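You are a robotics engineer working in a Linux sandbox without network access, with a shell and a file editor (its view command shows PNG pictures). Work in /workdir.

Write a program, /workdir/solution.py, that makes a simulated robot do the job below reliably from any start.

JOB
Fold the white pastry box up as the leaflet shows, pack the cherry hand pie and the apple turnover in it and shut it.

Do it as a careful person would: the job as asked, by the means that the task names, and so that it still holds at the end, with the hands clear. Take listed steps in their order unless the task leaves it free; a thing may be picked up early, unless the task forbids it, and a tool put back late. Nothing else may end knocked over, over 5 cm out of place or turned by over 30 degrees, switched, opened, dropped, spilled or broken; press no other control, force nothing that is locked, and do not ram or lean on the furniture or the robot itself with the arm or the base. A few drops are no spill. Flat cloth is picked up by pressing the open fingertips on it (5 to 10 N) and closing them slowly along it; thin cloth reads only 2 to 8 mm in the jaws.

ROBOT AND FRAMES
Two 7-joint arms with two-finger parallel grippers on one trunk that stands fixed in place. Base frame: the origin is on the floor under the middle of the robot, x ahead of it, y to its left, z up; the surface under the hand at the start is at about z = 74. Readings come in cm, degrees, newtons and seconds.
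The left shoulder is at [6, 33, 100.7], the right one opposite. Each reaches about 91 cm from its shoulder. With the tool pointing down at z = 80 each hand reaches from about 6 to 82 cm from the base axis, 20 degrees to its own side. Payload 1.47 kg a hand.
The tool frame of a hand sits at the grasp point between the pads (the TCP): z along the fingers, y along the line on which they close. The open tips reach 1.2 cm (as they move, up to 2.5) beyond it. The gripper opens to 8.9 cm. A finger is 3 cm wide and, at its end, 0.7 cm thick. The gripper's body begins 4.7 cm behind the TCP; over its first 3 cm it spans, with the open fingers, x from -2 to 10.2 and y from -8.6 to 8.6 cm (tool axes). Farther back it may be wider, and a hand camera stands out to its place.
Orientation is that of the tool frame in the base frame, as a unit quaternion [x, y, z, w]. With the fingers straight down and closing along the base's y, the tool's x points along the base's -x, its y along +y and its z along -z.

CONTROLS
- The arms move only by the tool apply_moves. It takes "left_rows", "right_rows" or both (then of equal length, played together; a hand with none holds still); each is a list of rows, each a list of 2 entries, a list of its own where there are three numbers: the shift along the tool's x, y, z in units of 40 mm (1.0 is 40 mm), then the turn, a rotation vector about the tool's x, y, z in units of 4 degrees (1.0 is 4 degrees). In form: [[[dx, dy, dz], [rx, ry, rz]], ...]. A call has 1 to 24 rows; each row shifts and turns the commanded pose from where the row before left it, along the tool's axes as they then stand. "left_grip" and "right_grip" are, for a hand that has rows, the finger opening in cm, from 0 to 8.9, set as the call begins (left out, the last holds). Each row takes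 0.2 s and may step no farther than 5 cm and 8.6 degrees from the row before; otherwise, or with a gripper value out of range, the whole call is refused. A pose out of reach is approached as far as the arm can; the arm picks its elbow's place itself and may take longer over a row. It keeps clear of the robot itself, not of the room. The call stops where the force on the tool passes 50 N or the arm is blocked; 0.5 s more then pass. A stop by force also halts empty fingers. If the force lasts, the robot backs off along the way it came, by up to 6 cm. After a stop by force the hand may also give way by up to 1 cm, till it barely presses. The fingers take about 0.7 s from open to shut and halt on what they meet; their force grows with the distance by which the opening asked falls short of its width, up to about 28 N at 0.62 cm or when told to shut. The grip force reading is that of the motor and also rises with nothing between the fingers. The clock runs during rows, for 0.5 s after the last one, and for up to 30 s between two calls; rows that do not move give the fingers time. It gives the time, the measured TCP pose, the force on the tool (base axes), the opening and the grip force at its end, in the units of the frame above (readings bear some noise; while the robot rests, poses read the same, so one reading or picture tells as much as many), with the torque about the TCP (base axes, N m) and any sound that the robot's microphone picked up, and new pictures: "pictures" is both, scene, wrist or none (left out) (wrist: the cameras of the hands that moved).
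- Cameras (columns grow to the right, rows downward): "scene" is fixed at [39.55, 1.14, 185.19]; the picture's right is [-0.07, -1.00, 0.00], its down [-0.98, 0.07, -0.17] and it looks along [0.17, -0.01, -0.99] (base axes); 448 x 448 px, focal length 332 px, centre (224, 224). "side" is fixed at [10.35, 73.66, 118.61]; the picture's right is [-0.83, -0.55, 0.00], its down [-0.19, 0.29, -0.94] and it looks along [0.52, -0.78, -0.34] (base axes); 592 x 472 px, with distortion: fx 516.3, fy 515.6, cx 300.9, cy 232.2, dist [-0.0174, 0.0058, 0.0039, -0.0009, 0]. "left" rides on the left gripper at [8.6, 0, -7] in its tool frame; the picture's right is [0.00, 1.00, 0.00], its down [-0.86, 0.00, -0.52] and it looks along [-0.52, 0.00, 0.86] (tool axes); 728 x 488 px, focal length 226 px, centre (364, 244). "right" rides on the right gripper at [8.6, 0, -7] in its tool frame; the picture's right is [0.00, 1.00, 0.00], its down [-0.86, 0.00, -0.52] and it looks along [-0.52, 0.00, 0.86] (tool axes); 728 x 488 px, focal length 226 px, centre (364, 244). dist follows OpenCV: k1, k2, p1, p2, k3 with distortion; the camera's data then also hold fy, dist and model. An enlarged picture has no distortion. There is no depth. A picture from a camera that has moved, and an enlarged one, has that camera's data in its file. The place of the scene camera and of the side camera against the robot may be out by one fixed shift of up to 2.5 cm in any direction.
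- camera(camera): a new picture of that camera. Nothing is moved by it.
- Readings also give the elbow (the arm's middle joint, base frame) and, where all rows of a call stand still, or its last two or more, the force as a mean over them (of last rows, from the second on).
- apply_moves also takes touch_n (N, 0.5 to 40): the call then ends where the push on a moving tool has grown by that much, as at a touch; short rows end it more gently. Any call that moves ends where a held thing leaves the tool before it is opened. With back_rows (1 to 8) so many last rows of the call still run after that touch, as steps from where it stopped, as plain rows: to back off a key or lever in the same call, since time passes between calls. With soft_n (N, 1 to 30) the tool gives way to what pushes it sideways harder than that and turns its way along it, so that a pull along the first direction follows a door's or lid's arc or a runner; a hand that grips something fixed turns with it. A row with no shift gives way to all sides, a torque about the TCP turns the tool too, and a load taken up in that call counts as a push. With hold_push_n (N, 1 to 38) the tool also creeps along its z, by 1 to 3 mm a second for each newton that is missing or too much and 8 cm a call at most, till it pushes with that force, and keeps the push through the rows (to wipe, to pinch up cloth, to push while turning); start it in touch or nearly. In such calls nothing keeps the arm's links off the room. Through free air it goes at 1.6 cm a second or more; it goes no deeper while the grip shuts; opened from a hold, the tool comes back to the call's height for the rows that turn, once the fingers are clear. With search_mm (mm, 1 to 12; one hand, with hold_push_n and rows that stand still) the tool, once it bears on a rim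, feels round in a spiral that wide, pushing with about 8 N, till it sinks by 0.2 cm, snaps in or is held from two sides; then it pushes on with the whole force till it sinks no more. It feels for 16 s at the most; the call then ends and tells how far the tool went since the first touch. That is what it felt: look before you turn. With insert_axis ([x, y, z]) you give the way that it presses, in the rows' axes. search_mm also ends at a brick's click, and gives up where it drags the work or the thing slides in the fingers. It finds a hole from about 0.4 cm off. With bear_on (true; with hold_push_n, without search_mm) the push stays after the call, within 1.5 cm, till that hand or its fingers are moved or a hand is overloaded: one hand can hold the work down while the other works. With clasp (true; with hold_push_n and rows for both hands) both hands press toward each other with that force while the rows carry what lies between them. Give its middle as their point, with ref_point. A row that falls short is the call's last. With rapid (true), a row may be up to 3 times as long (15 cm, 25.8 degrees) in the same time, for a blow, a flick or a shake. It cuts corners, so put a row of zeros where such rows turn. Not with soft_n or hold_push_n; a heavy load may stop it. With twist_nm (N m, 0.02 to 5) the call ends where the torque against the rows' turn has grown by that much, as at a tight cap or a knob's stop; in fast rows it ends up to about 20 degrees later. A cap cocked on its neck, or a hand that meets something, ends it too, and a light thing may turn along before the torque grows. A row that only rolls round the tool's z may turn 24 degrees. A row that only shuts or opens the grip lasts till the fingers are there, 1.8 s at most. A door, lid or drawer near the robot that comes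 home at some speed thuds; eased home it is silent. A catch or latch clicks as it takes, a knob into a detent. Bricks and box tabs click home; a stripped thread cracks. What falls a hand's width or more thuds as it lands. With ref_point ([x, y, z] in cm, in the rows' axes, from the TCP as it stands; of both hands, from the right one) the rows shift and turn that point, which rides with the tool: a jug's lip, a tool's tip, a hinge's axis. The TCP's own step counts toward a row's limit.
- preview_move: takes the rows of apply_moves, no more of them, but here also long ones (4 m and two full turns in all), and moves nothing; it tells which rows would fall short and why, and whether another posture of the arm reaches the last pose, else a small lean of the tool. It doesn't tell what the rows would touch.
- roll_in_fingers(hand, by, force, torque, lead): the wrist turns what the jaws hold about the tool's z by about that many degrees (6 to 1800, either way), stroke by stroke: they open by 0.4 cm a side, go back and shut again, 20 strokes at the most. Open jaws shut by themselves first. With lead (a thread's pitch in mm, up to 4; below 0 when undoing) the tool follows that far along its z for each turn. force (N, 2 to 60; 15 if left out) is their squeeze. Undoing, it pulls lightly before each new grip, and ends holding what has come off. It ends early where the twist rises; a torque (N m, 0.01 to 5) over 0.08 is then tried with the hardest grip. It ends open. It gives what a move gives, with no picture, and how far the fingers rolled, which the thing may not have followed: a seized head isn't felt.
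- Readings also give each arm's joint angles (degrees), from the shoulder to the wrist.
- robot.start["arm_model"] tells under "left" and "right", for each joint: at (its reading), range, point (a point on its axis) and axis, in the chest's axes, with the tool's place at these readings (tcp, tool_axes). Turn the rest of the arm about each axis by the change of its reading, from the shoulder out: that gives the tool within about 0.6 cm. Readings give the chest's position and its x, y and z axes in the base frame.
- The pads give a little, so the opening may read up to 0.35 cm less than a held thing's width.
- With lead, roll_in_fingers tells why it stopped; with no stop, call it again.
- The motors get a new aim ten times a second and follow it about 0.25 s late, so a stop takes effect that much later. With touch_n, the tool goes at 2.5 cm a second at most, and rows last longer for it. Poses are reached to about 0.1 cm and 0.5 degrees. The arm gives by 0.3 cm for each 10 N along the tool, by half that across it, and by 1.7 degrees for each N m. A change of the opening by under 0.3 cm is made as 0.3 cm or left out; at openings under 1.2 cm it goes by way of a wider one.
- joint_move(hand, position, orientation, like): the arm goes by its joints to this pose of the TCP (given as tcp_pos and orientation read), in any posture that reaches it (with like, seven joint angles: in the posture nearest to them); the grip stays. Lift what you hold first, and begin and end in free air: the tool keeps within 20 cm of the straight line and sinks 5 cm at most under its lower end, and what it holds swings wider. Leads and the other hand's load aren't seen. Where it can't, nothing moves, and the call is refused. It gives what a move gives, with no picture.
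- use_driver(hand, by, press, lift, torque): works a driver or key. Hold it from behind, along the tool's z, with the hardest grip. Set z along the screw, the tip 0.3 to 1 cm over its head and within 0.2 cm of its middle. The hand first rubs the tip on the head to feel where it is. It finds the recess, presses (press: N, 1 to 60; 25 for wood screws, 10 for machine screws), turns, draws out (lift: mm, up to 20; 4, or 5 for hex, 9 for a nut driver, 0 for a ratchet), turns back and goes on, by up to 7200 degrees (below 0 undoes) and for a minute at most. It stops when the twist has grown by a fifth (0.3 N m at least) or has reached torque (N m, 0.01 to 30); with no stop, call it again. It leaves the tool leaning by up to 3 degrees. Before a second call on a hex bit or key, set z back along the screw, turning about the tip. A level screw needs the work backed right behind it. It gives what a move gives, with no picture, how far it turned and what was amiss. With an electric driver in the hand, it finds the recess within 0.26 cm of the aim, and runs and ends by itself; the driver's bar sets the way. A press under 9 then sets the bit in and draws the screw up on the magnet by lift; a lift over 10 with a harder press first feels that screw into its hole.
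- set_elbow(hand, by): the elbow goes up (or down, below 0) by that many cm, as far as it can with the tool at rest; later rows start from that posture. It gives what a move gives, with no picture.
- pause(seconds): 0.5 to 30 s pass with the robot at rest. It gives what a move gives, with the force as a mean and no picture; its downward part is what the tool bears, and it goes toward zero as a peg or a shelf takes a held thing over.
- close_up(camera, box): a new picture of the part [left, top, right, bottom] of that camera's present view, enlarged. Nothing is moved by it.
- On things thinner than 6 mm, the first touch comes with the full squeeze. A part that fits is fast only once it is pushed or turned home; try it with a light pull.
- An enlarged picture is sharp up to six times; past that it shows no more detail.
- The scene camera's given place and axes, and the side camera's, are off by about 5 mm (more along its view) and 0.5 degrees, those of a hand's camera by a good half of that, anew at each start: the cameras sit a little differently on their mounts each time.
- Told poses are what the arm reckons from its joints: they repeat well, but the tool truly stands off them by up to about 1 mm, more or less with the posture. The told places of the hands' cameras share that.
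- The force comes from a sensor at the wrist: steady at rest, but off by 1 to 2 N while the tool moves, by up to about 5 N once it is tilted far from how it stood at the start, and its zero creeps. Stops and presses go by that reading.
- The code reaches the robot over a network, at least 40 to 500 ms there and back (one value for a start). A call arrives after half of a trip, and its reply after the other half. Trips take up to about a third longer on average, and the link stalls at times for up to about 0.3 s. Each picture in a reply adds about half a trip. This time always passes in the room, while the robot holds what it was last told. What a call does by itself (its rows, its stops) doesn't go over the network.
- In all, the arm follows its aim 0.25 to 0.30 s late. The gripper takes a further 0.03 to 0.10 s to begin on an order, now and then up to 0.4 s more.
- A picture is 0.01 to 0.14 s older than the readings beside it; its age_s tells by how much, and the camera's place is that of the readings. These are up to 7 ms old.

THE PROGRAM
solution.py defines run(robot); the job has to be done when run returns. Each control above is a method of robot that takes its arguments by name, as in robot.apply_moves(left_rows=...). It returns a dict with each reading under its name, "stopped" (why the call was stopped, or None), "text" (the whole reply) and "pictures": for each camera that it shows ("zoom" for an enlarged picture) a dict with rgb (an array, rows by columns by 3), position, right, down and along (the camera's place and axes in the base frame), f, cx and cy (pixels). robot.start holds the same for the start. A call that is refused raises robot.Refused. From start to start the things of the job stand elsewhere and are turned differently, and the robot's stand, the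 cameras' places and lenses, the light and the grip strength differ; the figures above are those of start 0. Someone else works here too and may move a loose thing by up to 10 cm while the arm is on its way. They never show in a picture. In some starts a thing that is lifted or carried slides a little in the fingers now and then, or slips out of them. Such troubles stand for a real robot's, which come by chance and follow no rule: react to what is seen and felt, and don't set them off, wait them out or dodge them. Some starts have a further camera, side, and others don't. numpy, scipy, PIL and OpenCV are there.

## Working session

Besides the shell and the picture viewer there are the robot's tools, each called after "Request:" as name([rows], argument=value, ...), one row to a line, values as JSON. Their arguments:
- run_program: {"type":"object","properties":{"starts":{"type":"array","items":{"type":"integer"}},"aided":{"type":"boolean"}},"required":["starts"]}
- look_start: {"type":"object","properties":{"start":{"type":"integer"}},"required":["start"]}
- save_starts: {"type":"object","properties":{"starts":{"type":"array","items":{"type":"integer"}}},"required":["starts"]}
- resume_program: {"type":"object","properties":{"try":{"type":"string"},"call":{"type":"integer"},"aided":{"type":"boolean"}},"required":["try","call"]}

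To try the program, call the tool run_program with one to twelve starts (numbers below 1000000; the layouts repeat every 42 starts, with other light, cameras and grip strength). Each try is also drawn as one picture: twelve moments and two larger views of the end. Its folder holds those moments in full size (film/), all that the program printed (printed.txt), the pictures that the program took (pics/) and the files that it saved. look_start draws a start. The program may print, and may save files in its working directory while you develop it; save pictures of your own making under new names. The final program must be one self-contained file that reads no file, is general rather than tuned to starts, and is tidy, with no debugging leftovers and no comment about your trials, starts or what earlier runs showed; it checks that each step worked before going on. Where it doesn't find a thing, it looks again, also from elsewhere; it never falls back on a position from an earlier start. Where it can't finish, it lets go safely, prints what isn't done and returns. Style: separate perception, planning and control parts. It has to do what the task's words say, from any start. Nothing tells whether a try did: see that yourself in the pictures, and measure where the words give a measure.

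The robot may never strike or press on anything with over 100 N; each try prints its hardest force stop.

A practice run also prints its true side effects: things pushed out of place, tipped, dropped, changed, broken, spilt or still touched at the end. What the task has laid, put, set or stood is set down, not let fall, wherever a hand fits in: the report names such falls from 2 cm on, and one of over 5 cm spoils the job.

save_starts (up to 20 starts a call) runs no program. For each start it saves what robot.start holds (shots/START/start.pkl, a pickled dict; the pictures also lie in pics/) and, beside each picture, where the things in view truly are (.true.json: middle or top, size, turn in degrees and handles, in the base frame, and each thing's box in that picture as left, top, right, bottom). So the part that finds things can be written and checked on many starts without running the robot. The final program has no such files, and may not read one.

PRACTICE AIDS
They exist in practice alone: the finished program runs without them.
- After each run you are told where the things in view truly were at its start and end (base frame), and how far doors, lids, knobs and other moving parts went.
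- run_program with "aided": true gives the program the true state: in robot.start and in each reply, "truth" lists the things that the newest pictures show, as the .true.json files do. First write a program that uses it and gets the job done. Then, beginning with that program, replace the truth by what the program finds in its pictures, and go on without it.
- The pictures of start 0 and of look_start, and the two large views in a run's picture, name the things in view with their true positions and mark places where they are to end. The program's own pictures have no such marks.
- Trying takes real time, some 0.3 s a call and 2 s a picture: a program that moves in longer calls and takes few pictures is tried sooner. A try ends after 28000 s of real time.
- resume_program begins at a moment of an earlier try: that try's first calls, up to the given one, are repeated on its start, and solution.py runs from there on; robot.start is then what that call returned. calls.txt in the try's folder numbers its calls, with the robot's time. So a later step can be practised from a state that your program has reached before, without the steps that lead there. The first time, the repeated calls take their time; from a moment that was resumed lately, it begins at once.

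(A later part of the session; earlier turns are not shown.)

```bash
cd /workdir; cat src/c1_model.py src/c2_pastry.py
```

```text
# ======================================================================
# Perception
# ======================================================================

Panel = namedtuple("Panel", "parent hinge outward outline")
Marks = namedtuple("Marks", "panel point along inward crease")
Edges = namedtuple("Edges", "mark point along pixel normal skyline")

EAR_OUTLINES = {FRONT: [(9.3, EAR_V), (14.42, EAR_V), (14.42, 12.8), (13.45, 14.71), (9.3, 14.71)],
                BACK: [(9.3, EAR_V), (14.39, EAR_V), (14.39, 12.65), (13.35, 14.58), (9.3, 14.58)]}
WING_OUTLINE = [(0.0, 0.4), (1.0, 0.68), (1.7, 1.08), (2.78, 2.22), (3.7, 3.62), (4.7, 5.56), (4.7, 14.84), (0.0, 16.72)]
TAB_LENGTH = 0.19
MARK_SPACING = 0.45
MOUNT_DOUBT = np.full(6, 0.3)
WORK_MIDDLE = (54.0, 0.0)
NARROW, WIDE = (3.0, 3.0, 6.0), (13.0, 13.0, 30.0)

# Ways in which the chains of panels at the front and at the back tend to stand.
POSTURES = {("front wall", "rim", "inner wall"): [(0, 0, 0), (14, 0, 0), (41, 0, 0), (41, 0, 40), (52, 35, 76), (90, 90, 90)],
            ("back wall", "lid"): [(2, -2), (25, -2), (45, 36), (60, 55), (88, 70), (88, 92)]}


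def mirrored(half):
    """A whole outline from its half with u > 0."""
    return [*half, *((-u, v) for u, v in reversed(half))]


def cut_blank():
    """The panels as they lie in the flat blank, each after the one that it hangs on."""
    panels = {}

    def add(name, parent, outward, hinge, outline):
        outline = np.array([(u, v, 0.0) for u, v in outline])
        if np.cross(outline[1] - outline[0], outline[2] - outline[1])[2] < 0.0:
            outline = outline[::-1]
        outward = np.array([*outward, 0.0])
        panels[name] = Panel(parent, hinge * outward, outward, outline)

    top, rim, inner = HALF_U + SIDE_HEIGHT, HALF_V + WALL_HEIGHT, HALF_V + WALL_HEIGHT + RIM
    add("base", None, (0, 0), 0.0, mirrored([(HALF_U, -HALF_V), (HALF_U, HALF_V)]))
    for side in (NEAR, FAR):
        add(SIDE[side], "base", (side, 0), HALF_U,
            [(side * u, v) for u, v in ((HALF_U, -EAR_V), (top, -EAR_V), (top, EAR_V), (HALF_U, EAR_V))])
        for end in (FRONT, BACK):
            add(EAR[side, end], SIDE[side], (0, end), EAR_V, [(side * u, end * v) for u, v in EAR_OUTLINES[end]])
    add("front wall", "base", (0, -1), HALF_V, mirrored([(HALF_U, -HALF_V), (HALF_U, -rim)]))
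    add("rim", "front wall", (0, -1), rim, mirrored([(8.95, -rim), (8.95, -inner)]))
    add("inner wall", "rim", (0, -1), inner, mirrored([(8.9, -inner), (8.65, 0.03 - inner - INNER_HEIGHT)]))
    add("back wall", "base", (0, 1), HALF_V, mirrored([(HALF_U, HALF_V), (HALF_U, LID_V)]))
    add("lid", "back wall", (0, 1), LID_V, mirrored([(LID_HALF_U, LID_V), (LID_HALF_U, FLAP_V)]))
    add("flap", "lid", (0, 1), FLAP_V, mirrored([(8.3, FLAP_V), (7.15, FLAP_V + FLAP_HEIGHT)]))
    for side in (NEAR, FAR):
        add(WING[side], "lid", (side, 0), LID_HALF_U,
            [(side * (LID_HALF_U + depth), LID_V + distance) for depth, distance in WING_OUTLINE])
    return [panels[name] for name in ("base", *CREASES)]


PANELS = cut_blank()
PARENTS = [None, *(("base", *CREASES).index(panel.parent) for panel in PANELS[1:])]


def mark_edges():
    """Points along the panels' edges, each with the panel whose crease it lies on (0 for a cut edge)."""
    marks = []
    for index, panel in enumerate(PANELS):
        hinged = [other for other in range(1, len(PANELS)) if index in (other, PARENTS[other])]
        for start, end in zip(panel.outline, np.roll(panel.outline, -1, axis=0)):
            along, count = unit(end - start), int(np.linalg.norm(end - start) / MARK_SPACING)
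            crease = [other for other in hinged
                      if np.allclose((np.array([start, end]) - PANELS[other].hinge) @ PANELS[other].outward, 0.0)]
            marks += [(index, start + (step + 0.5) / count * (end - start), along, np.cross(UP, along), sum(crease))
                      for step in range(count)]
    marks = Marks(*map(np.array, zip(*marks)))
    u, v, _ = marks.point.T
    marks.point[(v < -20.0) & (np.abs(np.abs(u) - 5.05) < 1.75), 1] -= TAB_LENGTH
    return marks


def lineage():
    """For each panel, the creases that move it."""
    moves = np.zeros((len(PANELS), len(PANELS)), bool)
    for index in range(1, len(PANELS)):
        moves[index] = moves[PARENTS[index]]
        moves[index, index] = True
    return moves[:, 1:]


MARKS = mark_edges()
MOVED_BY = lineage()


class Card:
    """The panels of a box, placed in the room."""

    def __init__(self, box):
        self.box = box
        self.folds = np.array([0.0, *(box.angles[crease] for crease in CREASES)])
        axes, origins = [box.axes], [box.at(0.0, 0.0, CARD / 2)]
        for panel, parent, angle in zip(PANELS[1:], PARENTS[1:], self.folds[1:]):
            fold = turn(np.cross(panel.outward, UP), angle)
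            axes.append(axes[parent] @ fold)
            origins.append(origins[parent] + axes[parent] @ (panel.hinge - fold @ panel.hinge))
        self.axes, self.origins = np.array(axes), np.array(origins)

    def place(self, index, points):
        return self.origins[index] + points @ self.axes[index].T

    def hides(self, eye, points):
        """Which of some points lie behind a panel."""
        hidden = np.zeros(len(points), bool)
        for panel, axes, origin in zip(PANELS, self.axes, self.origins):
            start, ends = (eye - origin) @ axes, (points - origin) @ axes
            behind = np.flatnonzero(ends[:, 2] * np.sign(start[2]) < -0.02)
            hits = start + (ends[behind] - start) * (start[2] / (start[2] - ends[behind, 2]))[:, None]
            inward = np.cross(UP, np.roll(panel.outline, -1, axis=0) - panel.outline)
            hidden[behind] |= (hits @ inward.T > (panel.outline * inward).sum(axis=1)).all(axis=1)
        return hidden

    def cover(self, view):
        """The pixels that the card covers."""
        mask = np.zeros(view.hidden.shape, np.uint8)
        for index, panel in enumerate(PANELS):
            pixels, depth = view.project(self.place(index, panel.outline))
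            if depth.min() > 1.0:
                cv2.fillConvexPoly(mask, np.round(16.0 * pixels).astype(np.int32), 1, shift=4)
        return mask

    def edges(self, view):
        """The marks that show in a view; those on the skyline have no card beyond them."""
        axes = self.axes[MARKS.panel]
        point, along, inward = (np.einsum("nij,nj->ni", axes, flat) for flat in MARKS[1:4])
        point = point + self.origins[MARKS.panel]
        fold = self.folds[MARKS.crease]
        face = np.sign(((view.eye - point) * axes[:, :, 2]).sum(axis=1))
        mitre = np.tan(np.radians(np.clip(fold, -100.0, 100.0)) / 2)
        point = point + CARD / 2 * face[:, None] * (axes[:, :, 2] + mitre[:, None] * inward)
        pixel, depth = view.project(point)
        tangent = view.project(point + 0.05 * along)[0] - pixel
        normal = tangent[:, ::-1] * (1.0, -1.0) / (np.linalg.norm(tangent, axis=1, keepdims=True) + 1e-9)
        normal *= np.sign(((pixel - view.project(point + 0.05 * inward)[0]) * normal).sum(axis=1, keepdims=True))
        cover = self.cover(view)
        shown = ((depth > 3.0) & ~view.lookup(view.hidden, pixel, True) & ~self.hides(view.eye, point)
                 & ((MARKS.crease == 0) | (np.abs(fold) > 25.0)) & (view.lookup(cover, pixel - 2.5 * normal, 0) > 0))
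        skyline = view.lookup(cover, pixel + 3.0 * normal, 0) == 0
        return Edges(np.flatnonzero(shown), *(column[shown] for column in (point, along, pixel, normal, skyline)))

    def motions(self, edges):
        """How the marks move with the box's x, y and heading and with each crease, per cm or degree."""
        points = edges.point
        motions = np.zeros((len(points), 3 + len(CREASES), 3))
        motions[:, 0, 0] = motions[:, 1, 1] = 1.0
        motions[:, 2] = np.radians(np.cross(UP, points - self.box.origin))
        for index, panel in enumerate(PANELS[1:], 1):
            axis = self.box.sense * self.axes[index] @ np.cross(panel.outward, UP)
            motions[:, 2 + index] = np.radians(np.cross(axis, points - self.place(index, panel.hinge)))
        motions[:, 3:] *= MOVED_BY[MARKS.panel[edges.mark], :, None]
        return motions


class View:
    """A picture with its camera.  `mount` is how that camera sits off its told place (cm and degrees)."""

    def __init__(self, camera, picture, robot_parts, mount):
        self.camera, self.f = camera, picture["f"]
        self.middle = np.array([picture["cx"], picture["cy"]]) - 0.5
        self.told = (np.array(picture["position"], float),
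                     Rotation.from_matrix(np.array([picture[key] for key in ("right", "down", "along")]).T).as_matrix())
        self.remount(mount)
        self.rgb = cv2.GaussianBlur(picture["rgb"].astype(np.float32), (0, 0), 0.6)
        rows, columns = np.indices(self.rgb.shape[:2])
        rays = np.dstack([(np.dstack([columns, rows]) - self.middle) / self.f, np.ones(rows.shape)]) @ self.axes.T
        rays /= np.linalg.norm(rays, axis=2, keepdims=True)
        self.hidden = np.zeros(rows.shape, bool)
        for centre, radius in robot_parts:
            distance = np.linalg.norm(centre - self.eye)
            if distance > 1.3 * radius:
                self.hidden |= rays @ (centre - self.eye) > np.sqrt(distance ** 2 - radius ** 2)
        ground = self.eye + rays * ((TABLE_HEIGHT - self.eye[2]) / np.minimum(rays[..., 2:], -0.01))
        on_table = (np.abs(ground[..., :2] - WORK_MIDDLE) < (22.0, 52.0)).all(axis=2) & ~self.hidden
        red, blue = self.rgb[..., 0], self.rgb[..., 2]
        self.wood = on_table & (blue < 0.6 * red) & (red > 70.0)
        if self.wood.sum() < 500:
            self.wood = ~self.hidden
        wood = np.percentile((blue / (red + 1.0))[self.wood], 35.0)
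        # The blue that is left when the wood's share is taken off: high on card, and nil on wood in any light.
        self.white = blue - wood * red
        self.bright = red + 25.0
        self.shade = np.log(self.rgb.mean(axis=2) + 10.0)

    def remount(self, mount):
        position, axes = self.told
        self.eye = position + axes @ mount[:3]
        self.axes = axes @ Rotation.from_rotvec(np.radians(mount[3:])).as_matrix()

    def project(self, points):
        local = (points - self.eye) @ self.axes
        return self.middle + self.f * local[..., :2] / np.maximum(local[..., 2:], 0.1), local[..., 2]

    @staticmethod
    def lookup(image, pixels, outside):
        index = np.round(pixels).astype(int)
        within = np.clip(index, 0, np.array(image.shape[::-1]) - 1)
        return np.where((within == index).all(axis=-1), image[within[..., 1], within[..., 0]], outside)

    def card_map(self, blur):
        """From -1 on wood to 1 on card, and 0 where the robot is in the way."""
        card = np.clip((self.white / self.bright - 0.17) / 0.08, -1.0, 1.0)
        return cv2.GaussianBlur(np.where(self.hidden, 0.0, card).astype(np.float32), (0, 0), blur)

    def crust_map(self):
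        """From 0 on wood and card to 1 on pastry, which has less green and blue than wood of the same redness."""
        red, green, blue = np.moveaxis(self.rgb, 2, 0)
        lacks = (0.0016 * red - (blue + 4.0) / (red + 1.0), 0.0011 * red - (green + 4.0) / (red + 1.0))
        no_blue, no_green = (lack - np.median(lack[self.wood]) for lack in lacks)
        crust = np.minimum(np.minimum((no_blue - 0.045) / 0.06, (no_green + 0.02) / 0.04), (red - 40.0) / 25.0)
        return np.clip(np.minimum(crust, (green / (red + 1.0) - 0.22) / 0.1), 0.0, 1.0).astype(np.float32)

    def match(self, edges, radius):
        """Search across each edge for its like in the picture.  Gives the offsets and strengths of the finds."""
        offsets = np.arange(-radius - 2.5, radius + 2.6, 0.5)
        across = (edges.pixel[:, None] + offsets[:, None] * edges.normal[:, None]).astype(np.float32)
        beside = (edges.normal[:, None, ::-1] * (1.0, -1.0)).astype(np.float32)
        white, bright, shade = (sum(cv2.remap(image, across + step * beside, None, cv2.INTER_LINEAR,
                                              borderMode=cv2.BORDER_REPLICATE) for step in (-1, 0, 1)) / 3.0
                                for image in (self.white, self.bright, self.shade))

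        def at(profile, offset):
            first = 5 + int(2 * offset)
            return profile[:, first:first + len(offsets) - 10]

        pale = white / bright
        on_card = np.clip((at(pale, -2.5) - 0.05) / 0.08, 0.0, 1.0)
        off_card = np.clip((0.42 - at(pale, 2.5)) / 0.15, 0.0, 1.0)
        outer = (at(white, -1.0) - at(white, 1.0)) / at(bright, -2.0) / 0.22 * on_card * off_card
        inner = np.abs(at(shade, -1.0) - at(shade, 1.0)) / 0.22 * on_card
        response = np.where(edges.skyline[:, None], np.maximum(outer, 0.5 * np.minimum(inner, 1.0) * off_card), inner)
        offsets, rows = offsets[5:-5], np.arange(len(response))
        peaks = response >= ndimage.maximum_filter1d(response, 3, axis=1)
        best = np.argmax(np.clip(response, 0.0, 1.0) * peaks * (1.0 - 0.5 * (offsets / radius) ** 2), axis=1)
        before, peak, after = (response[rows, np.clip(best + step, 0, len(offsets) - 1)] for step in (-1, 0, 1))
        fine = np.clip(0.25 * (after - before) / (2 * peak - before - after + 1e-6), -0.25, 0.25)
        strength = np.clip(peak, 0.0, 1.0) * (np.abs(offsets[best]) < radius)
        return offsets[best] + fine, np.where(at(pale, -2.5).max(axis=1) < 0.05, -1.0, strength)


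def state_of(box):
    return np.array([*box.origin[:2], box.heading, *(box.angles[crease] for crease in CREASES)])


def box_from(state, table):
    return Box((*state[:2], table), state[2], dict(zip(CREASES, state[3:])))


def judge(box, views):
    """How well the pictures bear a box out: the sum of the evidence, and the share of its skyline that is found."""
    card, evidence, found = Card(box), 0.0, []
    for view in views:
        edges = card.edges(view)
        if len(edges.mark):
            offset, strength = view.match(edges, 3.0)
            support = np.where(strength < 0.0, -0.7, strength * (1.0 - (offset / 3.0) ** 2))
            evidence += np.where(edges.skyline, support - 0.35, 0.6 * (support - 0.2)).sum()
            found += list(support[edges.skyline] > 0.3)
    return evidence, np.sum(found) / max(len(found), 50)


def refine(box, prior, doubt, views, radii, mounts=None):
    """Pull the model's edges onto those in the pictures, keeping near a prior state as far as `doubt` says.

    If `mounts` are given, they are fitted too.
    """
    cameras = list(mounts or ())
    state = np.concatenate([state_of(box), *(mounts[camera] for camera in cameras)])
    stiffness = np.concatenate([doubt, *[MOUNT_DOUBT] * len(cameras)]) ** -2.0
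    prior = np.concatenate([prior, np.zeros(6 * len(cameras))])
    size = len(doubt)
    for radius in radii:
        card, rows, offsets, weights = Card(box), [], [], []
        for view in views:
            edges = card.edges(view)
            if not len(edges.mark):
                continue
            offset, strength = view.match(edges, radius)
            rays = edges.point - view.eye
            depth = rays @ view.axes[:, 2]
            slant = ((edges.pixel - view.middle) * edges.normal).sum(axis=1)
            pull = np.c_[view.f * edges.normal, -slant] @ view.axes.T / depth[:, None]
            row = np.zeros((len(pull), len(state)))
            row[:, :size] = np.einsum("nkj,nj->nk", card.motions(edges), pull)
            if view.camera in cameras:
                first = size + 6 * cameras.index(view.camera)
                row[:, first:first + 6] = -np.c_[pull @ view.axes, np.radians(np.cross(rays, pull)) @ view.axes]
            rows.append(row)
            offsets.append(offset)
            weights.append(np.clip(strength - 0.25, 0.0, None) * np.where(edges.skyline, 1.0, 0.35))
        if not rows:
            break
        rows, offsets, weights = map(np.concatenate, (rows, offsets, weights))
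        away, step = prior - state, np.zeros(len(state))
        away[2] = wrap(away[2])
        for scale in radius * np.array([1.0, 0.5, 0.3, 0.3]):
            robust = weights / (1.0 + ((offsets - rows @ step) / scale) ** 2) ** 2 / max(1.0, radius / 3.0) ** 2
            step = np.linalg.solve(rows.T @ (robust[:, None] * rows) + np.diag(stiffness),
                                   rows.T @ (robust * offsets) + stiffness * away)
        state = state + step
        box = box_from(state[:size], box.origin[2])
        for index, camera in enumerate(cameras):
            mounts[camera] = state[size + 6 * index:size + 6 * index + 6]
        for view in views:
            if view.camera in cameras:
                view.remount(mounts[view.camera])
    return box


def scan(box, views, spans, steps):
    """Slide and turn a box over a grid (x, y, heading) to where it best covers card and leaves wood free."""
    grid = np.stack(np.meshgrid(*(np.arange(-(span // step), span // step + 1) * step
                                  for span, step in zip(spans[:2], steps[:2]))), axis=-1).reshape(-1, 1, 2)
    spins = np.arange(-(spans[2] // steps[2]), spans[2] // steps[2] + 1) * steps[2]
    card, scores = Card(box), np.zeros((len(spins), len(grid)))
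    for view in views:
        points, signs = probes(card, view, 0.8 * steps[0])
        card_map = view.card_map(0.3 * steps[0] * view.f / np.linalg.norm(box.origin - view.eye))
        for index, spin in enumerate(spins):
            turned = box.origin + (points - box.origin) @ turn(UP, spin).T
            pixels, _ = view.project(turned + np.pad(grid, ((0, 0), (0, 0), (0, 1))))
            scores[index] += view.lookup(card_map, pixels, 0.0) @ signs
    spin, place = np.unravel_index(scores.argmax(), scores.shape)
    return Box(box.origin + (*grid[place, 0], 0.0), box.heading + spins[spin], box.angles)


def probes(card, view, margin):
    """Points a little inside (+1) and outside (-1) of the card's skyline as a camera would see it."""
    marks = slice(None, None, 4)
    axes = card.axes[MARKS.panel[marks]]
    point, inward = (np.einsum("nij,nj->ni", axes, flat[marks]) for flat in (MARKS.point, MARKS.inward))
    point = point + card.origins[MARKS.panel[marks]]
    inside, outside = point + margin * inward, point - margin * inward
    clear = ~card.hides(view.eye, view.eye + 3.0 * (outside - view.eye))
    return np.concatenate([inside[clear], outside[clear]]), np.repeat([1.0, -1.0], clear.sum())


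def seek_angle(box, crease, expected, views):
    """The box with one crease at the angle that the pictures bear out best."""
    lever = {"back wall": 24.0, "lid": 18.0, "front wall": 11.0}.get(crease, 6.0)
    low = -80.0 if crease in EAR.values() else -3.0
    boxes = [box] + [box.folded({crease: angle}) for angle in np.arange(low, 112.0, 28.0 / lever)]
    return max(boxes, key=lambda trial: judge(trial, views)[0] - 0.1 * min(abs(trial.angles[crease] - expected), 40.0))


def fit_box(expected, loose, views, spans=NARROW):
    """The box near an expected one that the pictures bear out best.  The `loose` creases may stand at any angle."""
    doubt = np.array([3.0, 3.0, 6.0, *(15.0 if crease in loose else 2.0 for crease in CREASES)])
    prior = state_of(expected)
    box = scan(expected, views, spans, (1.0, 1.0, 3.0))
    prior[:3] = state_of(box)[:3]
    box = refine(box, prior, doubt, views, (8.0, 6.0, 4.0))
    for chain, postures in POSTURES.items():
        if set(chain) <= set(loose):
            starts = [box.folded(dict(zip(chain, posture))) for posture in postures]
            rivals = [refine(start, state_of(start), doubt, views, (8.0, 6.0, 4.0)) for start in starts]
            box = max([box, *rivals], key=lambda trial: judge(trial, views)[0] + 5.0 * (trial is box))
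            for crease in chain:
                prior[3 + CREASES.index(crease)] = box.angles[crease]
    for index, crease in enumerate(CREASES):
        if crease in loose and crease != "rim":
            box = seek_angle(box, crease, prior[3 + index], views)
            box = refine(box, prior, doubt, views, (4.0,))
    return refine(box, prior, doubt, views, (4.0, 3.0, 3.0, 2.0))
def outline_stencil(name, angle, cell):
    """Weights that count a pastry's area and, less and against it, a band round it."""
    half = int(7.0 / cell)
    mask = np.zeros((2 * half + 1,) * 2, np.uint8)
    corners = Pastry(name, np.zeros(3), compass(angle)).outline[:, 1::-1] / cell + half
    cv2.fillConvexPoly(mask, np.round(16.0 * corners).astype(np.int32), 255, cv2.LINE_AA, 4)
    inside = mask.astype(np.float32) / 255.0
    band = (ndimage.distance_transform_edt(mask < 128) * cell < 1.3) - inside
    return inside * cell ** 2, np.clip(band, 0.0, 1.0).astype(np.float32) * cell ** 2


def find_pastries(view, centre, spans, cell):
    """What looks like pastry round a spot on the table: for each such thing, how well each outline fits it."""
    x, y = (np.arange(-span - 7.0, span + 7.0, cell) for span in spans)
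    grid = centre + np.stack(np.broadcast_arrays(x[:, None], y, 0.8), axis=-1)
    pixels, depth = view.project(grid)
    seen = ((depth > 1.0) & ~view.lookup(view.hidden, pixels, True)).astype(np.float32)
    crust = seen * cv2.remap(view.crust_map(), pixels.astype(np.float32), None, cv2.INTER_LINEAR)
    crust = ndimage.grey_closing(crust, 1 + 2 * round(0.4 / cell))
    angles = np.arange(0.0, 360.0, 30.0 * cell)
    scores = {}
    for name in OUTLINES:
        stencils = [outline_stencil(name, angle, cell) for angle in angles]
        scores[name] = np.array([cv2.filter2D(crust, -1, 2.0 * inside - band) - cv2.filter2D(0.7 * seen + 0.3, -1, inside)
                                 for inside, band in stencils])
    best = np.max([score.max(axis=0) for score in scores.values()], axis=0)
    finds = []
    for row, column in np.argwhere((best == ndimage.maximum_filter(best, int(8.0 / cell))) & (best > 8.0)):
        near = np.linalg.norm(grid - grid[row, column], axis=2) < 2.5
        fits = {}
        for name, score in scores.items():
            turning, place = np.unravel_index(score[:, near].argmax(), (len(angles), near.sum()))
            fits[name] = (score[:, near].max(), Pastry(name, grid[near][place] - 0.8 * UP, compass(angles[turning])))
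        finds.append(fits)
    return finds


def name_pastries(finds, known):
    """Give each name to the find that it suits best, minding where the pastries were last seen."""
    def worth(name, fits):
        if fits is None:
            return 12.0
        score, pastry = fits[name]
        return score - (min(0.5 * np.linalg.norm(pastry.centre - known[name].centre), 7.0) if name in known else 0.0)

    pairs = [{PIE: pie, TURNOVER: turnover} for pie in (*finds, None) for turnover in (*finds, None)
             if not (pie and turnover) or np.linalg.norm(pie[PIE][1].centre - turnover[TURNOVER][1].centre) > 4.8]
    best = max(pairs, key=lambda pair: sum(worth(name, fits) for name, fits in pair.items()))
    return {name: fits[name][1] for name, fits in best.items() if fits}


class Eyes:
    """Takes pictures and finds the box and the pastries in them."""

    def __init__(self, body):
        self.body = body
        self.mounts = {arm.name: np.zeros(6) for arm in body.arms}

    def view(self, camera):
        picture = self.body.picture(camera)
        robot_parts = [ball for arm in self.body.arms for ball in arm.bulk()]
        return View(camera, picture, robot_parts, self.mounts.get(camera, np.zeros(6)))

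    def overview(self):
        return [self.view(camera) for camera in (*self.mounts, "scene")]

    def calibrate(self, blank, views):
        """Learn how the hands' cameras sit from views of the flat blank.  Gives the blank if all views agree."""
        mounts = {camera: np.zeros(6) for camera in self.mounts}
        blank = fit_box(blank, (), views[-2:], WIDE)
        doubt = np.array([2.0, 2.0, 4.0, *[0.01] * len(CREASES)])
        blank = Box(blank.origin, blank.heading)
        blank = refine(blank, state_of(blank), doubt, views, (12.0, 9.0, 6.0, 4.0, 3.0, 3.0, 2.0, 2.0), mounts)
        if min(judge(blank, [view])[1] for view in views) < 0.65:
            return None
        self.mounts = mounts
        return blank

    @staticmethod
    def measure(expected, loose, free, views):
        """The box near where it is expected, or None.  If the `loose` creases do not explain it, all `free` ones may."""
        box = fit_box(expected, loose, views)
        if judge(box, views)[1] > 0.78:
            return box
        box = max((box, fit_box(expected, free, views, WIDE)), key=lambda fit: judge(fit, views)[0])
        return box if judge(box, views)[1] > 0.72 else None

    @staticmethod
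    def search(shape, loose, views):
        """A box that is folded about like another, anywhere on the table, or None."""
        middle = Box((*WORK_MIDDLE, shape.origin[2]), shape.heading, shape.angles)
        box = scan(middle, views, (20.0, 46.0, 180.0), (2.0, 2.0, 6.0))
        close = [view for view in views if view.camera != "scene"]
        box = fit_box(Box(box.origin, box.heading, shape.angles), loose, close)
        return box if judge(box, close)[1] > 0.55 else None

    @staticmethod
    def pastries(views, known, table, around=None):
        """The pastries that show on the whole table or, more finely, round a spot."""
        centre, spans, cell = ((62.0, 0.0), (40.0, 62.0), 0.35) if around is None else (around[:2], (13.0, 13.0), 0.18)
        finds = [(np.linalg.norm(fits[PIE][1].centre - view.eye), fits) for view in views
                 for fits in find_pastries(view, np.array([*centre, table]), spans, cell)]
        return name_pastries([{name: (score - 0.15 * max(distance - 50.0, 0.0), pastry)
                               for name, (score, pastry) in fits.items()} for distance, fits in finds], known)
```

```bash
cd /workdir; ls runs | tail -8; ls runs/052_start1 runs/052_start1/film; tail -60 runs/052_start1/log.txt | cut -c1-260; cat dev/dbg.py dev/aided.py
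```

```text
049_start16
049_start18
050_start18
051_start18
052_start1
052_start10
052_start18
052_start19
runs/052_start1:
calls.txt
film
film.png
log.txt
pics
printed.txt
record.pkl
solution.py
states.pkl

runs/052_start1/film:
00_0s.png
01_41s.png
02_84s.png
03_130s.png
04_186s.png
05_266s.png
06_410s.png
07_554s.png
08_663s.png
09_750s.png
10_883s.png
11_991s.png
  !! 350 left hand out of reach, : row 5 (row 5: the arm is stretched; short by 1.1 cm and 0.0 degrees)
Trying again, as the left hand did not get where it was sent.
[357] 739s lr (51.9,12.9,102) FBE=87 BW=33 LID=27 FL=60 FWG=90 | q 0.92 err +0.10 -0.08 -0.4  cpu 7.4
[361] pastries c [70.  19.5] 168 err 0.2 +6 a [ 85.4 -36.8] -119 err 0.1 -2
[364] 754s lr (52.0,19.2,102) FWG=93 | q 0.94 err +0.11 -0.08 -0.5  cpu 4.6
[374] 776s lr  | NONE cpu 3.6
[378] search (52.2,31.0,103) NS=90 FS=89 NFE=90 FFE=90 NBE=90 FBE=85 FW=90 WT=86 IW=92 BW=34 LID=27 FL=59 NW=96 FWG=93 | q 0.92 err +0.20 -0.14 +0.2  cpu 6.6
[381] 794s lr (52.1,35.3,103) LID=32 NW=95 | q 0.86 err +0.04 -0.05 +0.3  cpu 0.1
  !! 383 right hand out of reach, : row 7 (row 7: the arm is stretched; short by 3.0 cm and 0.0 degrees)
Trying again, as the right hand did not get where it was sent.
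  !! 387 right hand out of reach, : row 1 (row 1: the arm is stretched; short by 1.0 cm and 0.0 degrees)
[388] joint_move right [50 62 -4 27  4 91 34] -> [50 35 -2 52  1 94 48] dt 1.6 
[391] 809s lr (52.1,41.3,103) LID=26 FWG=92 | q 0.97 err +0.09 -0.01 +0.3  cpu 6.8
  !! 393 right hand out of reach, : row 5 (row 5: the arm is stretched; short by 2.0 cm and 0.0 degrees)
Trying again, as the right hand did not get where it was sent.
  !! 397 right hand out of reach, : row 1 (row 1: the arm is stretched; short by 1.0 cm and 0.0 degrees)
[398] joint_move right [50 61  0 23  0 96 36] -> [52 30 -3 59  1 91 49] dt 1.7 
[401] 828s lr (52.1,44.2,103)  | q 0.90 err -0.02 -0.00 +0.3  cpu 3.2
  !! 403 right hand out of reach, : row 4 (row 4: the arm is stretched; short by 0.9 cm and 0.0 degrees)
Trying again, as the right hand did not get where it was sent.
  !! 407 right hand out of reach, : row 1 (row 1: the arm is stretched; short by 1.2 cm and 0.0 degrees)
[408] joint_move right [51 59  0 23  0 97 37] -> [53 29 -3 61  1 90 51] dt 1.7 
[411] 844s lr (52.1,44.2,103)  | q 0.89 err -0.01 -0.02 +0.3  cpu 3.3
  !! 413 right hand out of reach, : row 4 (row 4: the arm is stretched; short by 0.8 cm and 0.0 degrees)
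Trying again, as the right hand did not get where it was sent.
  !! 417 right hand out of reach, : row 1 (row 1: the arm is stretched; short by 0.8 cm and 0.0 degrees)
[418] joint_move right [52 58  0 26  0 96 38] -> [53 29 -2 61  1 90 52] dt 1.5 
[421] 862s lr (52.1,44.2,103) NW=89 | q 0.85 err -0.01 +0.02 +0.3  cpu 3.2
Trying again, as the box does not slide.
[428] 875s lr (52.1,44.2,103)  | q 0.89 err +0.01 +0.02 +0.3 BAD NW=89/94 cpu 3.4
[432] pastries c [70.  19.5] 168 err 0.2 +6 a [ 85.4 -36.8] -119 err 0.1 -2
[435] 889s lr (52.1,44.2,103)  | q 0.86 err -0.00 -0.03 +0.3  cpu 0.1
  !! 437 right hand out of reach, : row 4 (row 4: the arm is stretched; short by 0.6 cm and 0.0 degrees)
Trying again, as the right hand did not get where it was sent.
  !! 441 right hand out of reach, : row 1 (row 1: the arm is stretched; short by 1.1 cm and 0.0 degrees)
[442] joint_move right [52 60  2 23 -2 97 39] -> [52 29 -1 61  0 90 52] dt 1.6 
[445] 903s lr (52.1,44.2,103) LID=29 | q 0.85 err -0.02 +0.01 +0.3  cpu 3.4
  !! 447 right hand out of reach, : row 4 (row 4: the arm is stretched; short by 1.0 cm and 0.0 degrees)
Trying again, as the right hand did not get where it was sent.
  !! 451 right hand out of reach, : row 1 (row 1: the arm is stretched; short by 0.8 cm and 0.0 degrees)
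[452] joint_move right [52 59  1 24 -1 98 38] -> [54 28 -2 62  1 90 51] dt 1.6 
[455] 920s lr (52.1,44.2,103) FBE=91 NW=95 | q 0.90 err -0.04 +0.02 +0.3  cpu 3.1
  !! 457 right hand out of reach, : row 4 (row 4: the arm is stretched; short by 0.9 cm and 0.0 degrees)
Trying again, as the right hand did not get where it was sent.
  !! 461 right hand out of reach, : row 1 (row 1: the arm is stretched; short by 0.9 cm and 0.0 degrees)
[462] joint_move right [52 58  0 25  0 97 38] -> [54 29 -3 61  1 91 51] dt 1.8 
[465] 935s lr (52.1,44.2,103) NW=89 | q 0.87 err -0.00 +0.02 +0.3  cpu 3.5
  !! 467 right hand out of reach, : row 4 (row 4: the arm is stretched; short by 0.6 cm and 0.0 degrees)
Trying again, as the right hand did not get where it was sent.
  !! 471 right hand out of reach, : row 1 (row 1: the arm is stretched; short by 1.3 cm and 0.0 degrees)
[472] joint_move right [52 59  0 24  0 96 38] -> [54 30 -2 60  1 91 52] dt 1.6 
[475] 952s lr (52.1,44.2,103)  | q 0.90 err +0.02 -0.00 +0.3 BAD NW=89/94 cpu 3.3
  !! 477 right hand out of reach, : row 4 (row 4: the arm is stretched; short by 0.8 cm and 0.0 degrees)
Trying again, as the right hand did not get where it was sent.
  !! 481 right hand out of reach, : row 1 (row 1: the arm is stretched; short by 0.8 cm and 0.0 degrees)
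[482] joint_move right [52 60  0 22  0 98 38] -> [52 29  0 61  0 90 52] dt 1.6 
[485] 968s lr (52.1,44.2,103) BW=31 LID=30 | q 0.90 err -0.02 -0.02 +0.2 BAD NW=89/94 cpu 3.2
Trying again, as the box does not slide.
[492] 981s lr (52.1,44.2,103)  | q 0.89 err -0.00 +0.02 +0.3  cpu 3.2
STOPPED the cherry hand pie is not in the box
# ---------------- development aids ----------------
import pickle, time, builtins
def print(*a):
    t=' '.join(str(x) for x in a)
    with open('log.txt','a') as f: f.write(t+'\n')
    if not t.startswith(('[','==','   ')) and 'click' not in t: builtins.print(f'@{NCALL[0]}',t[:200])
np.set_printoptions(precision=1, suppress=True, linewidth=200)
SHORT={'near side':'NS','far side':'FS','near front ear':'NFE','far front ear':'FFE','near back ear':'NBE','far back ear':'FBE','front wall':'FW','rim':'WT','inner wall':'IW','back wall':'BW','lid':'LID','flap':'FL','near wing':'NW','far wing':'FWG'}
TRACE=[0]; QQ=[0]; TRUTH={}; FRESH=set(); NCALL=[0]; RECORD=[]; NPIC=[0]; JOB=[None]; STATES={}
def _note(rep):
    if rep.get('truth'): FRESH.clear()
    for t in rep.get('truth',[]) or []:
        k=t['name'].replace('white pastry box ',''); TRUTH[k]=t; FRESH.add(k)
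_call=Body.call
def _dcall(self,control,**a):
    NCALL[0]+=1
    if TRACE[0]>1 and control=='apply_moves': a['pictures']='scene'
    if control=='joint_move': q0=self.readings[a['hand']+'_joint angles']; t0=self.readings['clock']
    rep=_call(self,control,**a); _note(rep)
    if TRACE[0]>1 and control=='apply_moves': NPIC[0]+=len(rep['pictures'])
    if TRACE[0] and control=='apply_moves' and JOB[0].box:
        b=JOB[0].box; t=''
        for arm in self.arms:
            if arm.name+'_rows' in a: t+=f" {'F' if arm is JOB[0].front else 'R'} tip {b.local(arm.tip)} f {arm.force@b.axes} gap {arm.gap:.2f}/{arm.squeeze:.1f} n={len(a[arm.name+'_rows'])}"+(f" q {np.round(arm.reading('joint angles')).astype(int)}" if QQ[0] else '')
        if TRACE[0]>1: tb=true_box(); t+=' | '+show(tb,LAST[1]); LAST[1]=tb
        print(f"   {NCALL[0]}{t} {(rep['stopped'] or '')[:60]}")
    if control=='joint_move':
        print(f"[{NCALL[0]}] joint_move {a['hand']} {np.round(q0).astype(int)} -> {np.round(rep[a['hand']+'_joint angles']).astype(int)} dt {rep['clock']-t0:.1f} {rep['stopped'] or ''}")
    if control=='camera':
        NPIC[0]+=1; rep['pictures'][a['camera']]['n']=NPIC[0]
    for line in rep.get('text','').split('\n'):
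        if any(w in line for w in ('thud','heard','out of reach')): print('  !!',NCALL[0],line[:150].replace('approached as far as the arm can',''))
    return rep
Body.call=_dcall
def truth_name(crease,sense):
    n={'rim':'wall top','flap':'lid flap'}.get(crease,crease).replace('wing','lid wing')
    return n.replace('near','left' if sense>0 else 'right').replace('far','right' if sense>0 else 'left')
def true_box(prior=None,fresh=None):
    t=TRUTH['white pastry box']; b=Box([*t['centre'][:2],74.0],t['yaw']+90,prior and prior.angles)
    for c in CREASES:
        k=truth_name(c,b.sense)
        if k in (fresh if fresh is not None else TRUTH) and 'now' in TRUTH[k]: b.angles[c]=TRUTH[k]['now']
    return b
def show(b,ref=None):
    return f"({b.origin[0]:.1f},{b.origin[1]:.1f},{b.heading:.0f}) "+' '.join(f"{SHORT[c]}={b.angles[c]:.0f}" for c in CREASES if abs(b.angles[c]-(ref.angles[c] if ref else 0))>2.5)
def true_pastry(name):
    t=TRUTH[name]; return Pastry(name,np.array([*t['centre'][:2],74.0]),compass(t['yaw']))
def record(kind,pics,**more):
    RECORD.append(dict(kind=kind,call=NCALL[0],pics=[p['n'] for p in pics],truth={k:dict(v) for k,v in TRUTH.items()},readings={k:v for k,v in JOB[0].body.readings.items() if k not in('pictures','truth','text','arm_model')},**more))
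    pickle.dump(RECORD,open('record.pkl','wb'))
def plain(b): return (b.origin.tolist(),b.heading,dict(b.angles))
LAST=[None,None]
_view,_measure,_search,_past,_cal=Eyes.view,Eyes.measure,Eyes.search,Eyes.pastries,Eyes.calibrate
def _dview(self,camera):
    v=_view(self,camera); v.n=NPIC[0]; v.fresh=set(FRESH); return v
def _rec(kind,views,**more):
    record(kind,[{'n':v.n} for v in views],mounts=dict(JOB[0].eyes.mounts),fresh=set().union(*[v.fresh for v in views]),**more)
def versus(b,views):
    if b is None: return 'NONE'
    t=f"q {judge(b,[v for v in views if v.camera!='scene'])[1]:.2f}"
    if not TRUTH: return t
    fresh=set().union(*[v.fresh for v in views]); tb=true_box(); d=tb.local(b.origin)
    bad=[f"{SHORT[c]}={b.angles[c]:.0f}/{tb.angles[c]:.0f}" for c in CREASES if truth_name(c,tb.sense) in fresh and abs(b.angles[c]-tb.angles[c])>(12 if c in('rim','inner wall','flap') else 5)]
    if np.abs(d[:2]).max()>0.4 or abs(wrap(b.heading-tb.heading))>1.2: bad.append('POSE')
    return t+f" err {d[0]:+.2f} {d[1]:+.2f} {wrap(b.heading-tb.heading):+.1f} "+('BAD '+' '.join(bad) if bad else '')
def _dmeasure(expected,loose,free,views):
    t=time.process_time(); b=_measure(expected,loose,free,views); t=time.process_time()-t
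    _rec('measure',views,expected=plain(expected),loose=set(loose),free=set(free),got=b and plain(b))
    print(f"[{NCALL[0]}] {JOB[0].body.readings['clock']:.0f}s {''.join(v.camera[0] for v in views)} {show(b,LAST[0]) if b else ''} | {versus(b,views)} cpu {t:.1f}"); LAST[0]=Box(*plain(b)) if b else LAST[0]; return b
def _dsearch(shape,loose,views):
    t=time.process_time(); b=_search(shape,loose,views); t=time.process_time()-t
    _rec('search',views,expected=plain(shape),loose=set(loose),got=b and plain(b))
    print(f"[{NCALL[0]}] search {show(b) if b else ''} | {versus(b,views)} cpu {t:.1f}"); return b
def _dcal(self,blank,views):
    b=_cal(self,blank,views); _rec('calibrate',views,expected=plain(blank))
    print(f"[{NCALL[0]}] calibrate {show(b) if b else ''} | {versus(b,views)} each {[round(float(judge(b or blank,[v])[1]),2) for v in views]}"); return b
def _dpast(views,known,table,around=None):
    P=_past(views,known,table,around); _rec('pastries',views,known={n:(p.centre,p.direction) for n,p in known.items()},around=around); t=''
    for n,p in P.items():
        t+=f" {n[0]} {p.centre[:2]} {bearing(p.direction):.0f}"
        if n in TRUTH:
            q=true_pastry(n); e=np.linalg.norm(level(p.centre-q.centre)); a=wrap(bearing(p.direction)-bearing(q.direction)); t+=f" err {e:.1f} {a:+.0f}"+(' BAD' if e>1.5 or abs(a)>15 else '')
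    print(f"[{NCALL[0]}] pastries{t}"); return P
Eyes.view,Eyes.calibrate=_dview,_dcal
Eyes.measure,Eyes.search,Eyes.pastries=map(staticmethod,(_dmeasure,_dsearch,_dpast))
def dev_run(robot,first=0,last=99,state=None):
    _note(robot.start); job=JOB[0]=Job(robot)
    if state:
        job.box=Box(*state['box']); job.edge=state['edge']; job.front,job.rear=job.body.arms[::-job.box.sense]
        job.stations=plan_stations(job.edge,job.table,job.box.sense); job.holder=state['holder'] and getattr(job.body,state['holder'])
        job.pastries={n:Pastry(n,*map(np.array,p)) for n,p in state['pastries'].items()}; NCALL[0]=state['call']
        if first>5: job.free-=TRAY
        job.body.table_corner=(job.edge,job.table); job.station=job.stations[0 if first<7 else 1 if first<9 else 2]
        if state.get('mounts'): job.eyes.mounts={k:np.array(v) for k,v in state['mounts'].items()}
    for i,(name,step) in list(enumerate(job.steps+[('end',None)]))[first:last+2]:
        if job.box:
            STATES[i]=dict(call=NCALL[0],box=plain(job.box),edge=job.edge,holder=job.holder and job.holder.name,pastries={n:(p.centre.tolist(),p.direction.tolist()) for n,p in job.pastries.items()},mounts={k:v.tolist() for k,v in getattr(job.eyes,'mounts',{}).items()})
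            pickle.dump(STATES,open('states.pkl','wb'))
        if i>last or step is None: break
        print(f"== {i} {name} @{NCALL[0]}"+(f" edge {job.edge:.1f} table {job.table:.2f}" if i==1 else ''))
        try: step()
        except Trouble as t:
            job.let_go(); print('STOPPED',t); return
    print('DONE')
def run(robot): dev_run(robot)
```

```bash
cd /workdir; sed -n 325,365p runs/052_start1/calls.txt | cut -c1-260
```

```text
325 693.4 s camera
326 693.6 s camera
327 698.1 s apply_moves
328 700.6 s apply_moves
329 700.8 s camera
330 703.1 s apply_moves
331 704.7 s apply_moves
332 706.6 s apply_moves
333 707.6 s apply_moves
334 709.3 s apply_moves
335 711.7 s apply_moves
336 711.9 s camera
337 713.9 s apply_moves
338 715.7 s apply_moves
339 717.0 s apply_moves
340 718.0 s apply_moves
341 719.1 s apply_moves
342 720.2 s apply_moves
343 721.7 s apply_moves
344 723.2 s apply_moves
345 724.5 s apply_moves
346 725.5 s apply_moves
347 726.8 s apply_moves
348 728.5 s apply_moves
349 728.8 s camera
350 731.3 s apply_moves
351 733.0 s apply_moves
352 733.9 s apply_moves
353 735.6 s apply_moves
354 737.4 s apply_moves
355 739.3 s apply_moves
356 739.4 s camera
357 739.6 s camera
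358 749.2 s apply_moves
359 749.3 s camera
360 749.6 s camera
361 749.8 s camera
362 754.5 s apply_moves
363 754.6 s camera
364 754.9 s camera
365 760.9 s apply_moves
```

```bash
cd /workdir; grep -n "== 8" -A16 runs/052_start1/log.txt | cut -c1-260; ls runs/052_start1/pics | sed -n 1,400p | grep png | tr '\n' ' '
```

```text
48:== 8 standing the lid up @294
49-[298] pastries c [73.8 20.2] 168 err 0.2 -5 a [ 85.4 -36.8] -119 err 0.1 -2
50-[301] 633s lr (51.4,-13.1,89)  | q 0.94 err +0.05 -0.08 +0.4  cpu 0.1
51-[311] 651s lr (52.1,2.6,94)  | q 0.92 err +0.04 -0.05 -0.5  cpu 0.1
52-[326] 693s lr (52.0,2.4,95) BW=44 LID=37 | q 0.95 err +0.01 -0.02 -0.3  cpu 2.1
53-== 9 packing the cherry hand pie @326
54-[329] pastries c [74.  20.2] 173 err 0.0 -0
55-[336] pastries c [70.1 20.9] 173 err 0.0 -2
56-The cherry hand pie was not carried all the way, as it slipped out of the fingers.
57-[349] pastries c [69.8 19.7] 162 err 0.1 -0
58-  !! 350 left hand out of reach, : row 5 (row 5: the arm is stretched; short by 1.1 cm and 0.0 degrees)
59-Trying again, as the left hand did not get where it was sent.
60-[357] 739s lr (51.9,12.9,102) FBE=87 BW=33 LID=27 FL=60 FWG=90 | q 0.92 err +0.10 -0.08 -0.4  cpu 7.4
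61-[361] pastries c [70.  19.5] 168 err 0.2 +6 a [ 85.4 -36.8] -119 err 0.1 -2
62-[364] 754s lr (52.0,19.2,102) FWG=93 | q 0.94 err +0.11 -0.08 -0.5  cpu 4.6
63-[374] 776s lr  | NONE cpu 3.6
64-[378] search (52.2,31.0,103) NS=90 FS=89 NFE=90 FFE=90 NBE=90 FBE=85 FW=90 WT=86 IW=92 BW=34 LID=27 FL=59 NW=96 FWG=93 | q 0.92 err +0.20 -0.14 +0.2  cpu 6.6
000_left.png 000_right.png 000_scene.png 000_side.png 004_left.png 005_right.png 006_scene.png 020_left.png 021_right.png 023_left.png 024_right.png 027_left.png 028_right.png 031_left.png 032_right.png 033_scene.png 036_left.png 037_right.png 046_left.png 047_right.png 056_left.png 057_right.png 064_left.png 075_left.png 076_right.png 083_right.png 093_right.png 101_left.png 110_left.png 119_left.png 127_left.png 135_right.png 143_right.png 151_right.png 159_left.png 171_left.png 172_right.png 179_right.png 186_right.png 196_left.png 197_right.png 204_right.png 215_right.png 244_left.png 245_right.png 252_left.png 258_left.png 265_left.png 267_left.png 268_right.png 269_scene.png 271_left.png 272_right.png 281_left.png 282_right.png 289_left.png 298_left.png 307_left.png 317_left.png 338_left.png 339_right.png 341_left.png 342_right.png 343_scene.png 345_left.png 346_right.png 355_left.png 356_right.png 371_left.png 372_right.png 376_left.png 383_left.png 396_left.png 404_left.png 405_right.png 407_left.png 408_right.png 409_scene.png 411_left.png 412_right.png 421_left.png 422_right.png 424_left.png 425_right.png 426_scene.png 428_left.png 429_right.png 438_left.png 439_right.png 449_left.png 450_right.png 459_left.png 460_right.png 469_left.png 470_right.png 477_left.png 478_right.png 480_left.png 481_right.png 482_scene.png 484_left.png 485_right.png 494_left.png 495_right.png 504_left.png 505_right.png 515_left.png 516_right.png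 525_left.png 526_right.png 535_left.png 536_right.png 543_left.png 544_right.png 
```

View /workdir/runs/052_start1/film.png

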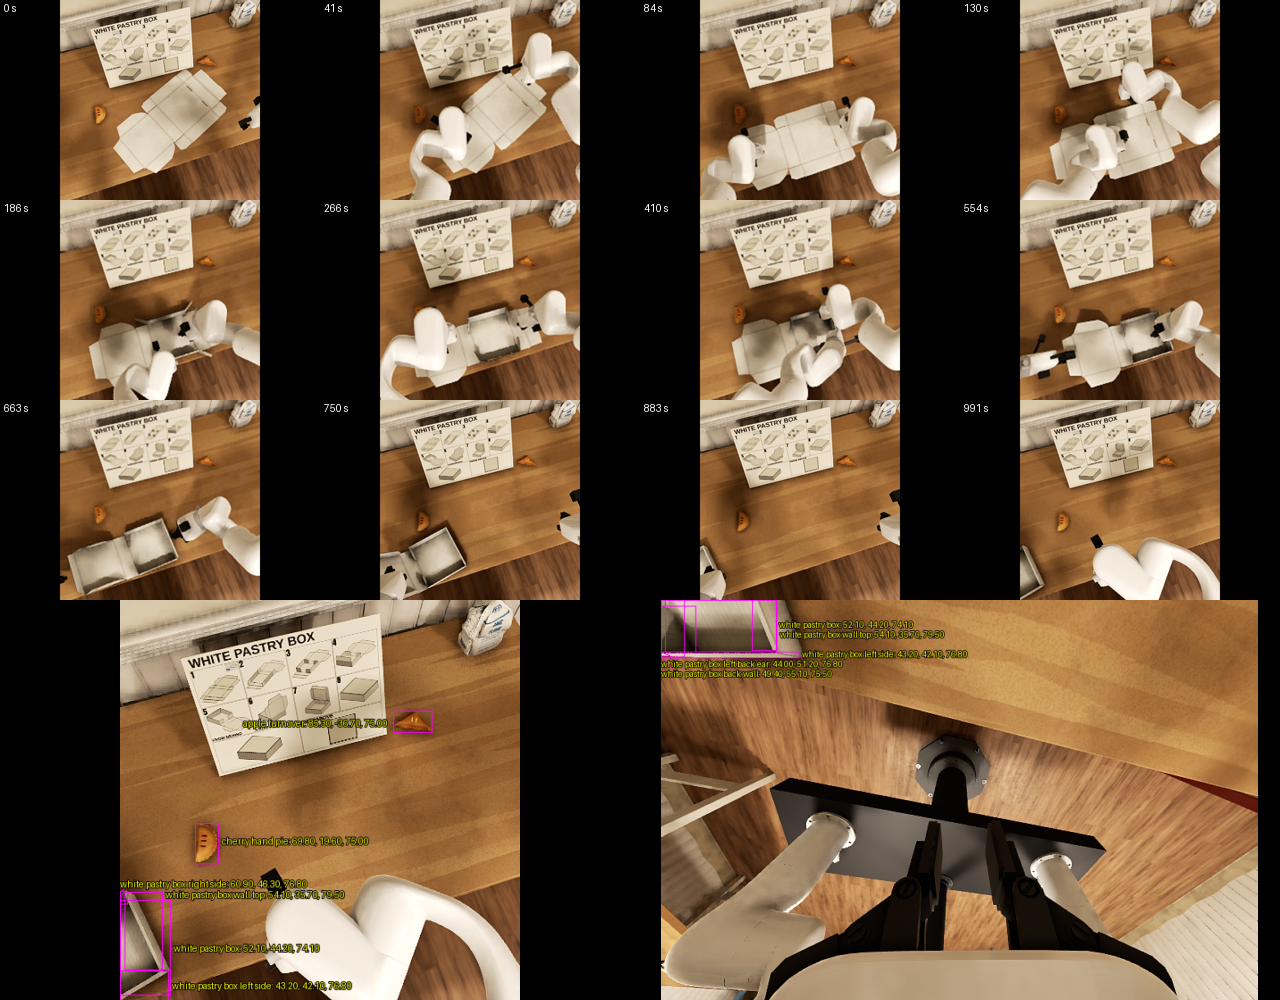

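```bash
cd /workdir; python3 - <<'E'
from PIL import Image
d='runs/052_start1/pics/'
n=['371_left','376_left','383_left','396_left','404_left','405_right','411_left','409_scene']
W,H=560,375
im=Image.new('RGB',(W*3,H*3))
for i,k in enumerate(n):
    a=Image.open(d+k+'.png').convert('RGB'); a.thumbnail((W,H)); im.paste(a,((i%3)*W,(i//3)*H))
im.save('/tmp/m.png')
E
```

```text
(no output)
```

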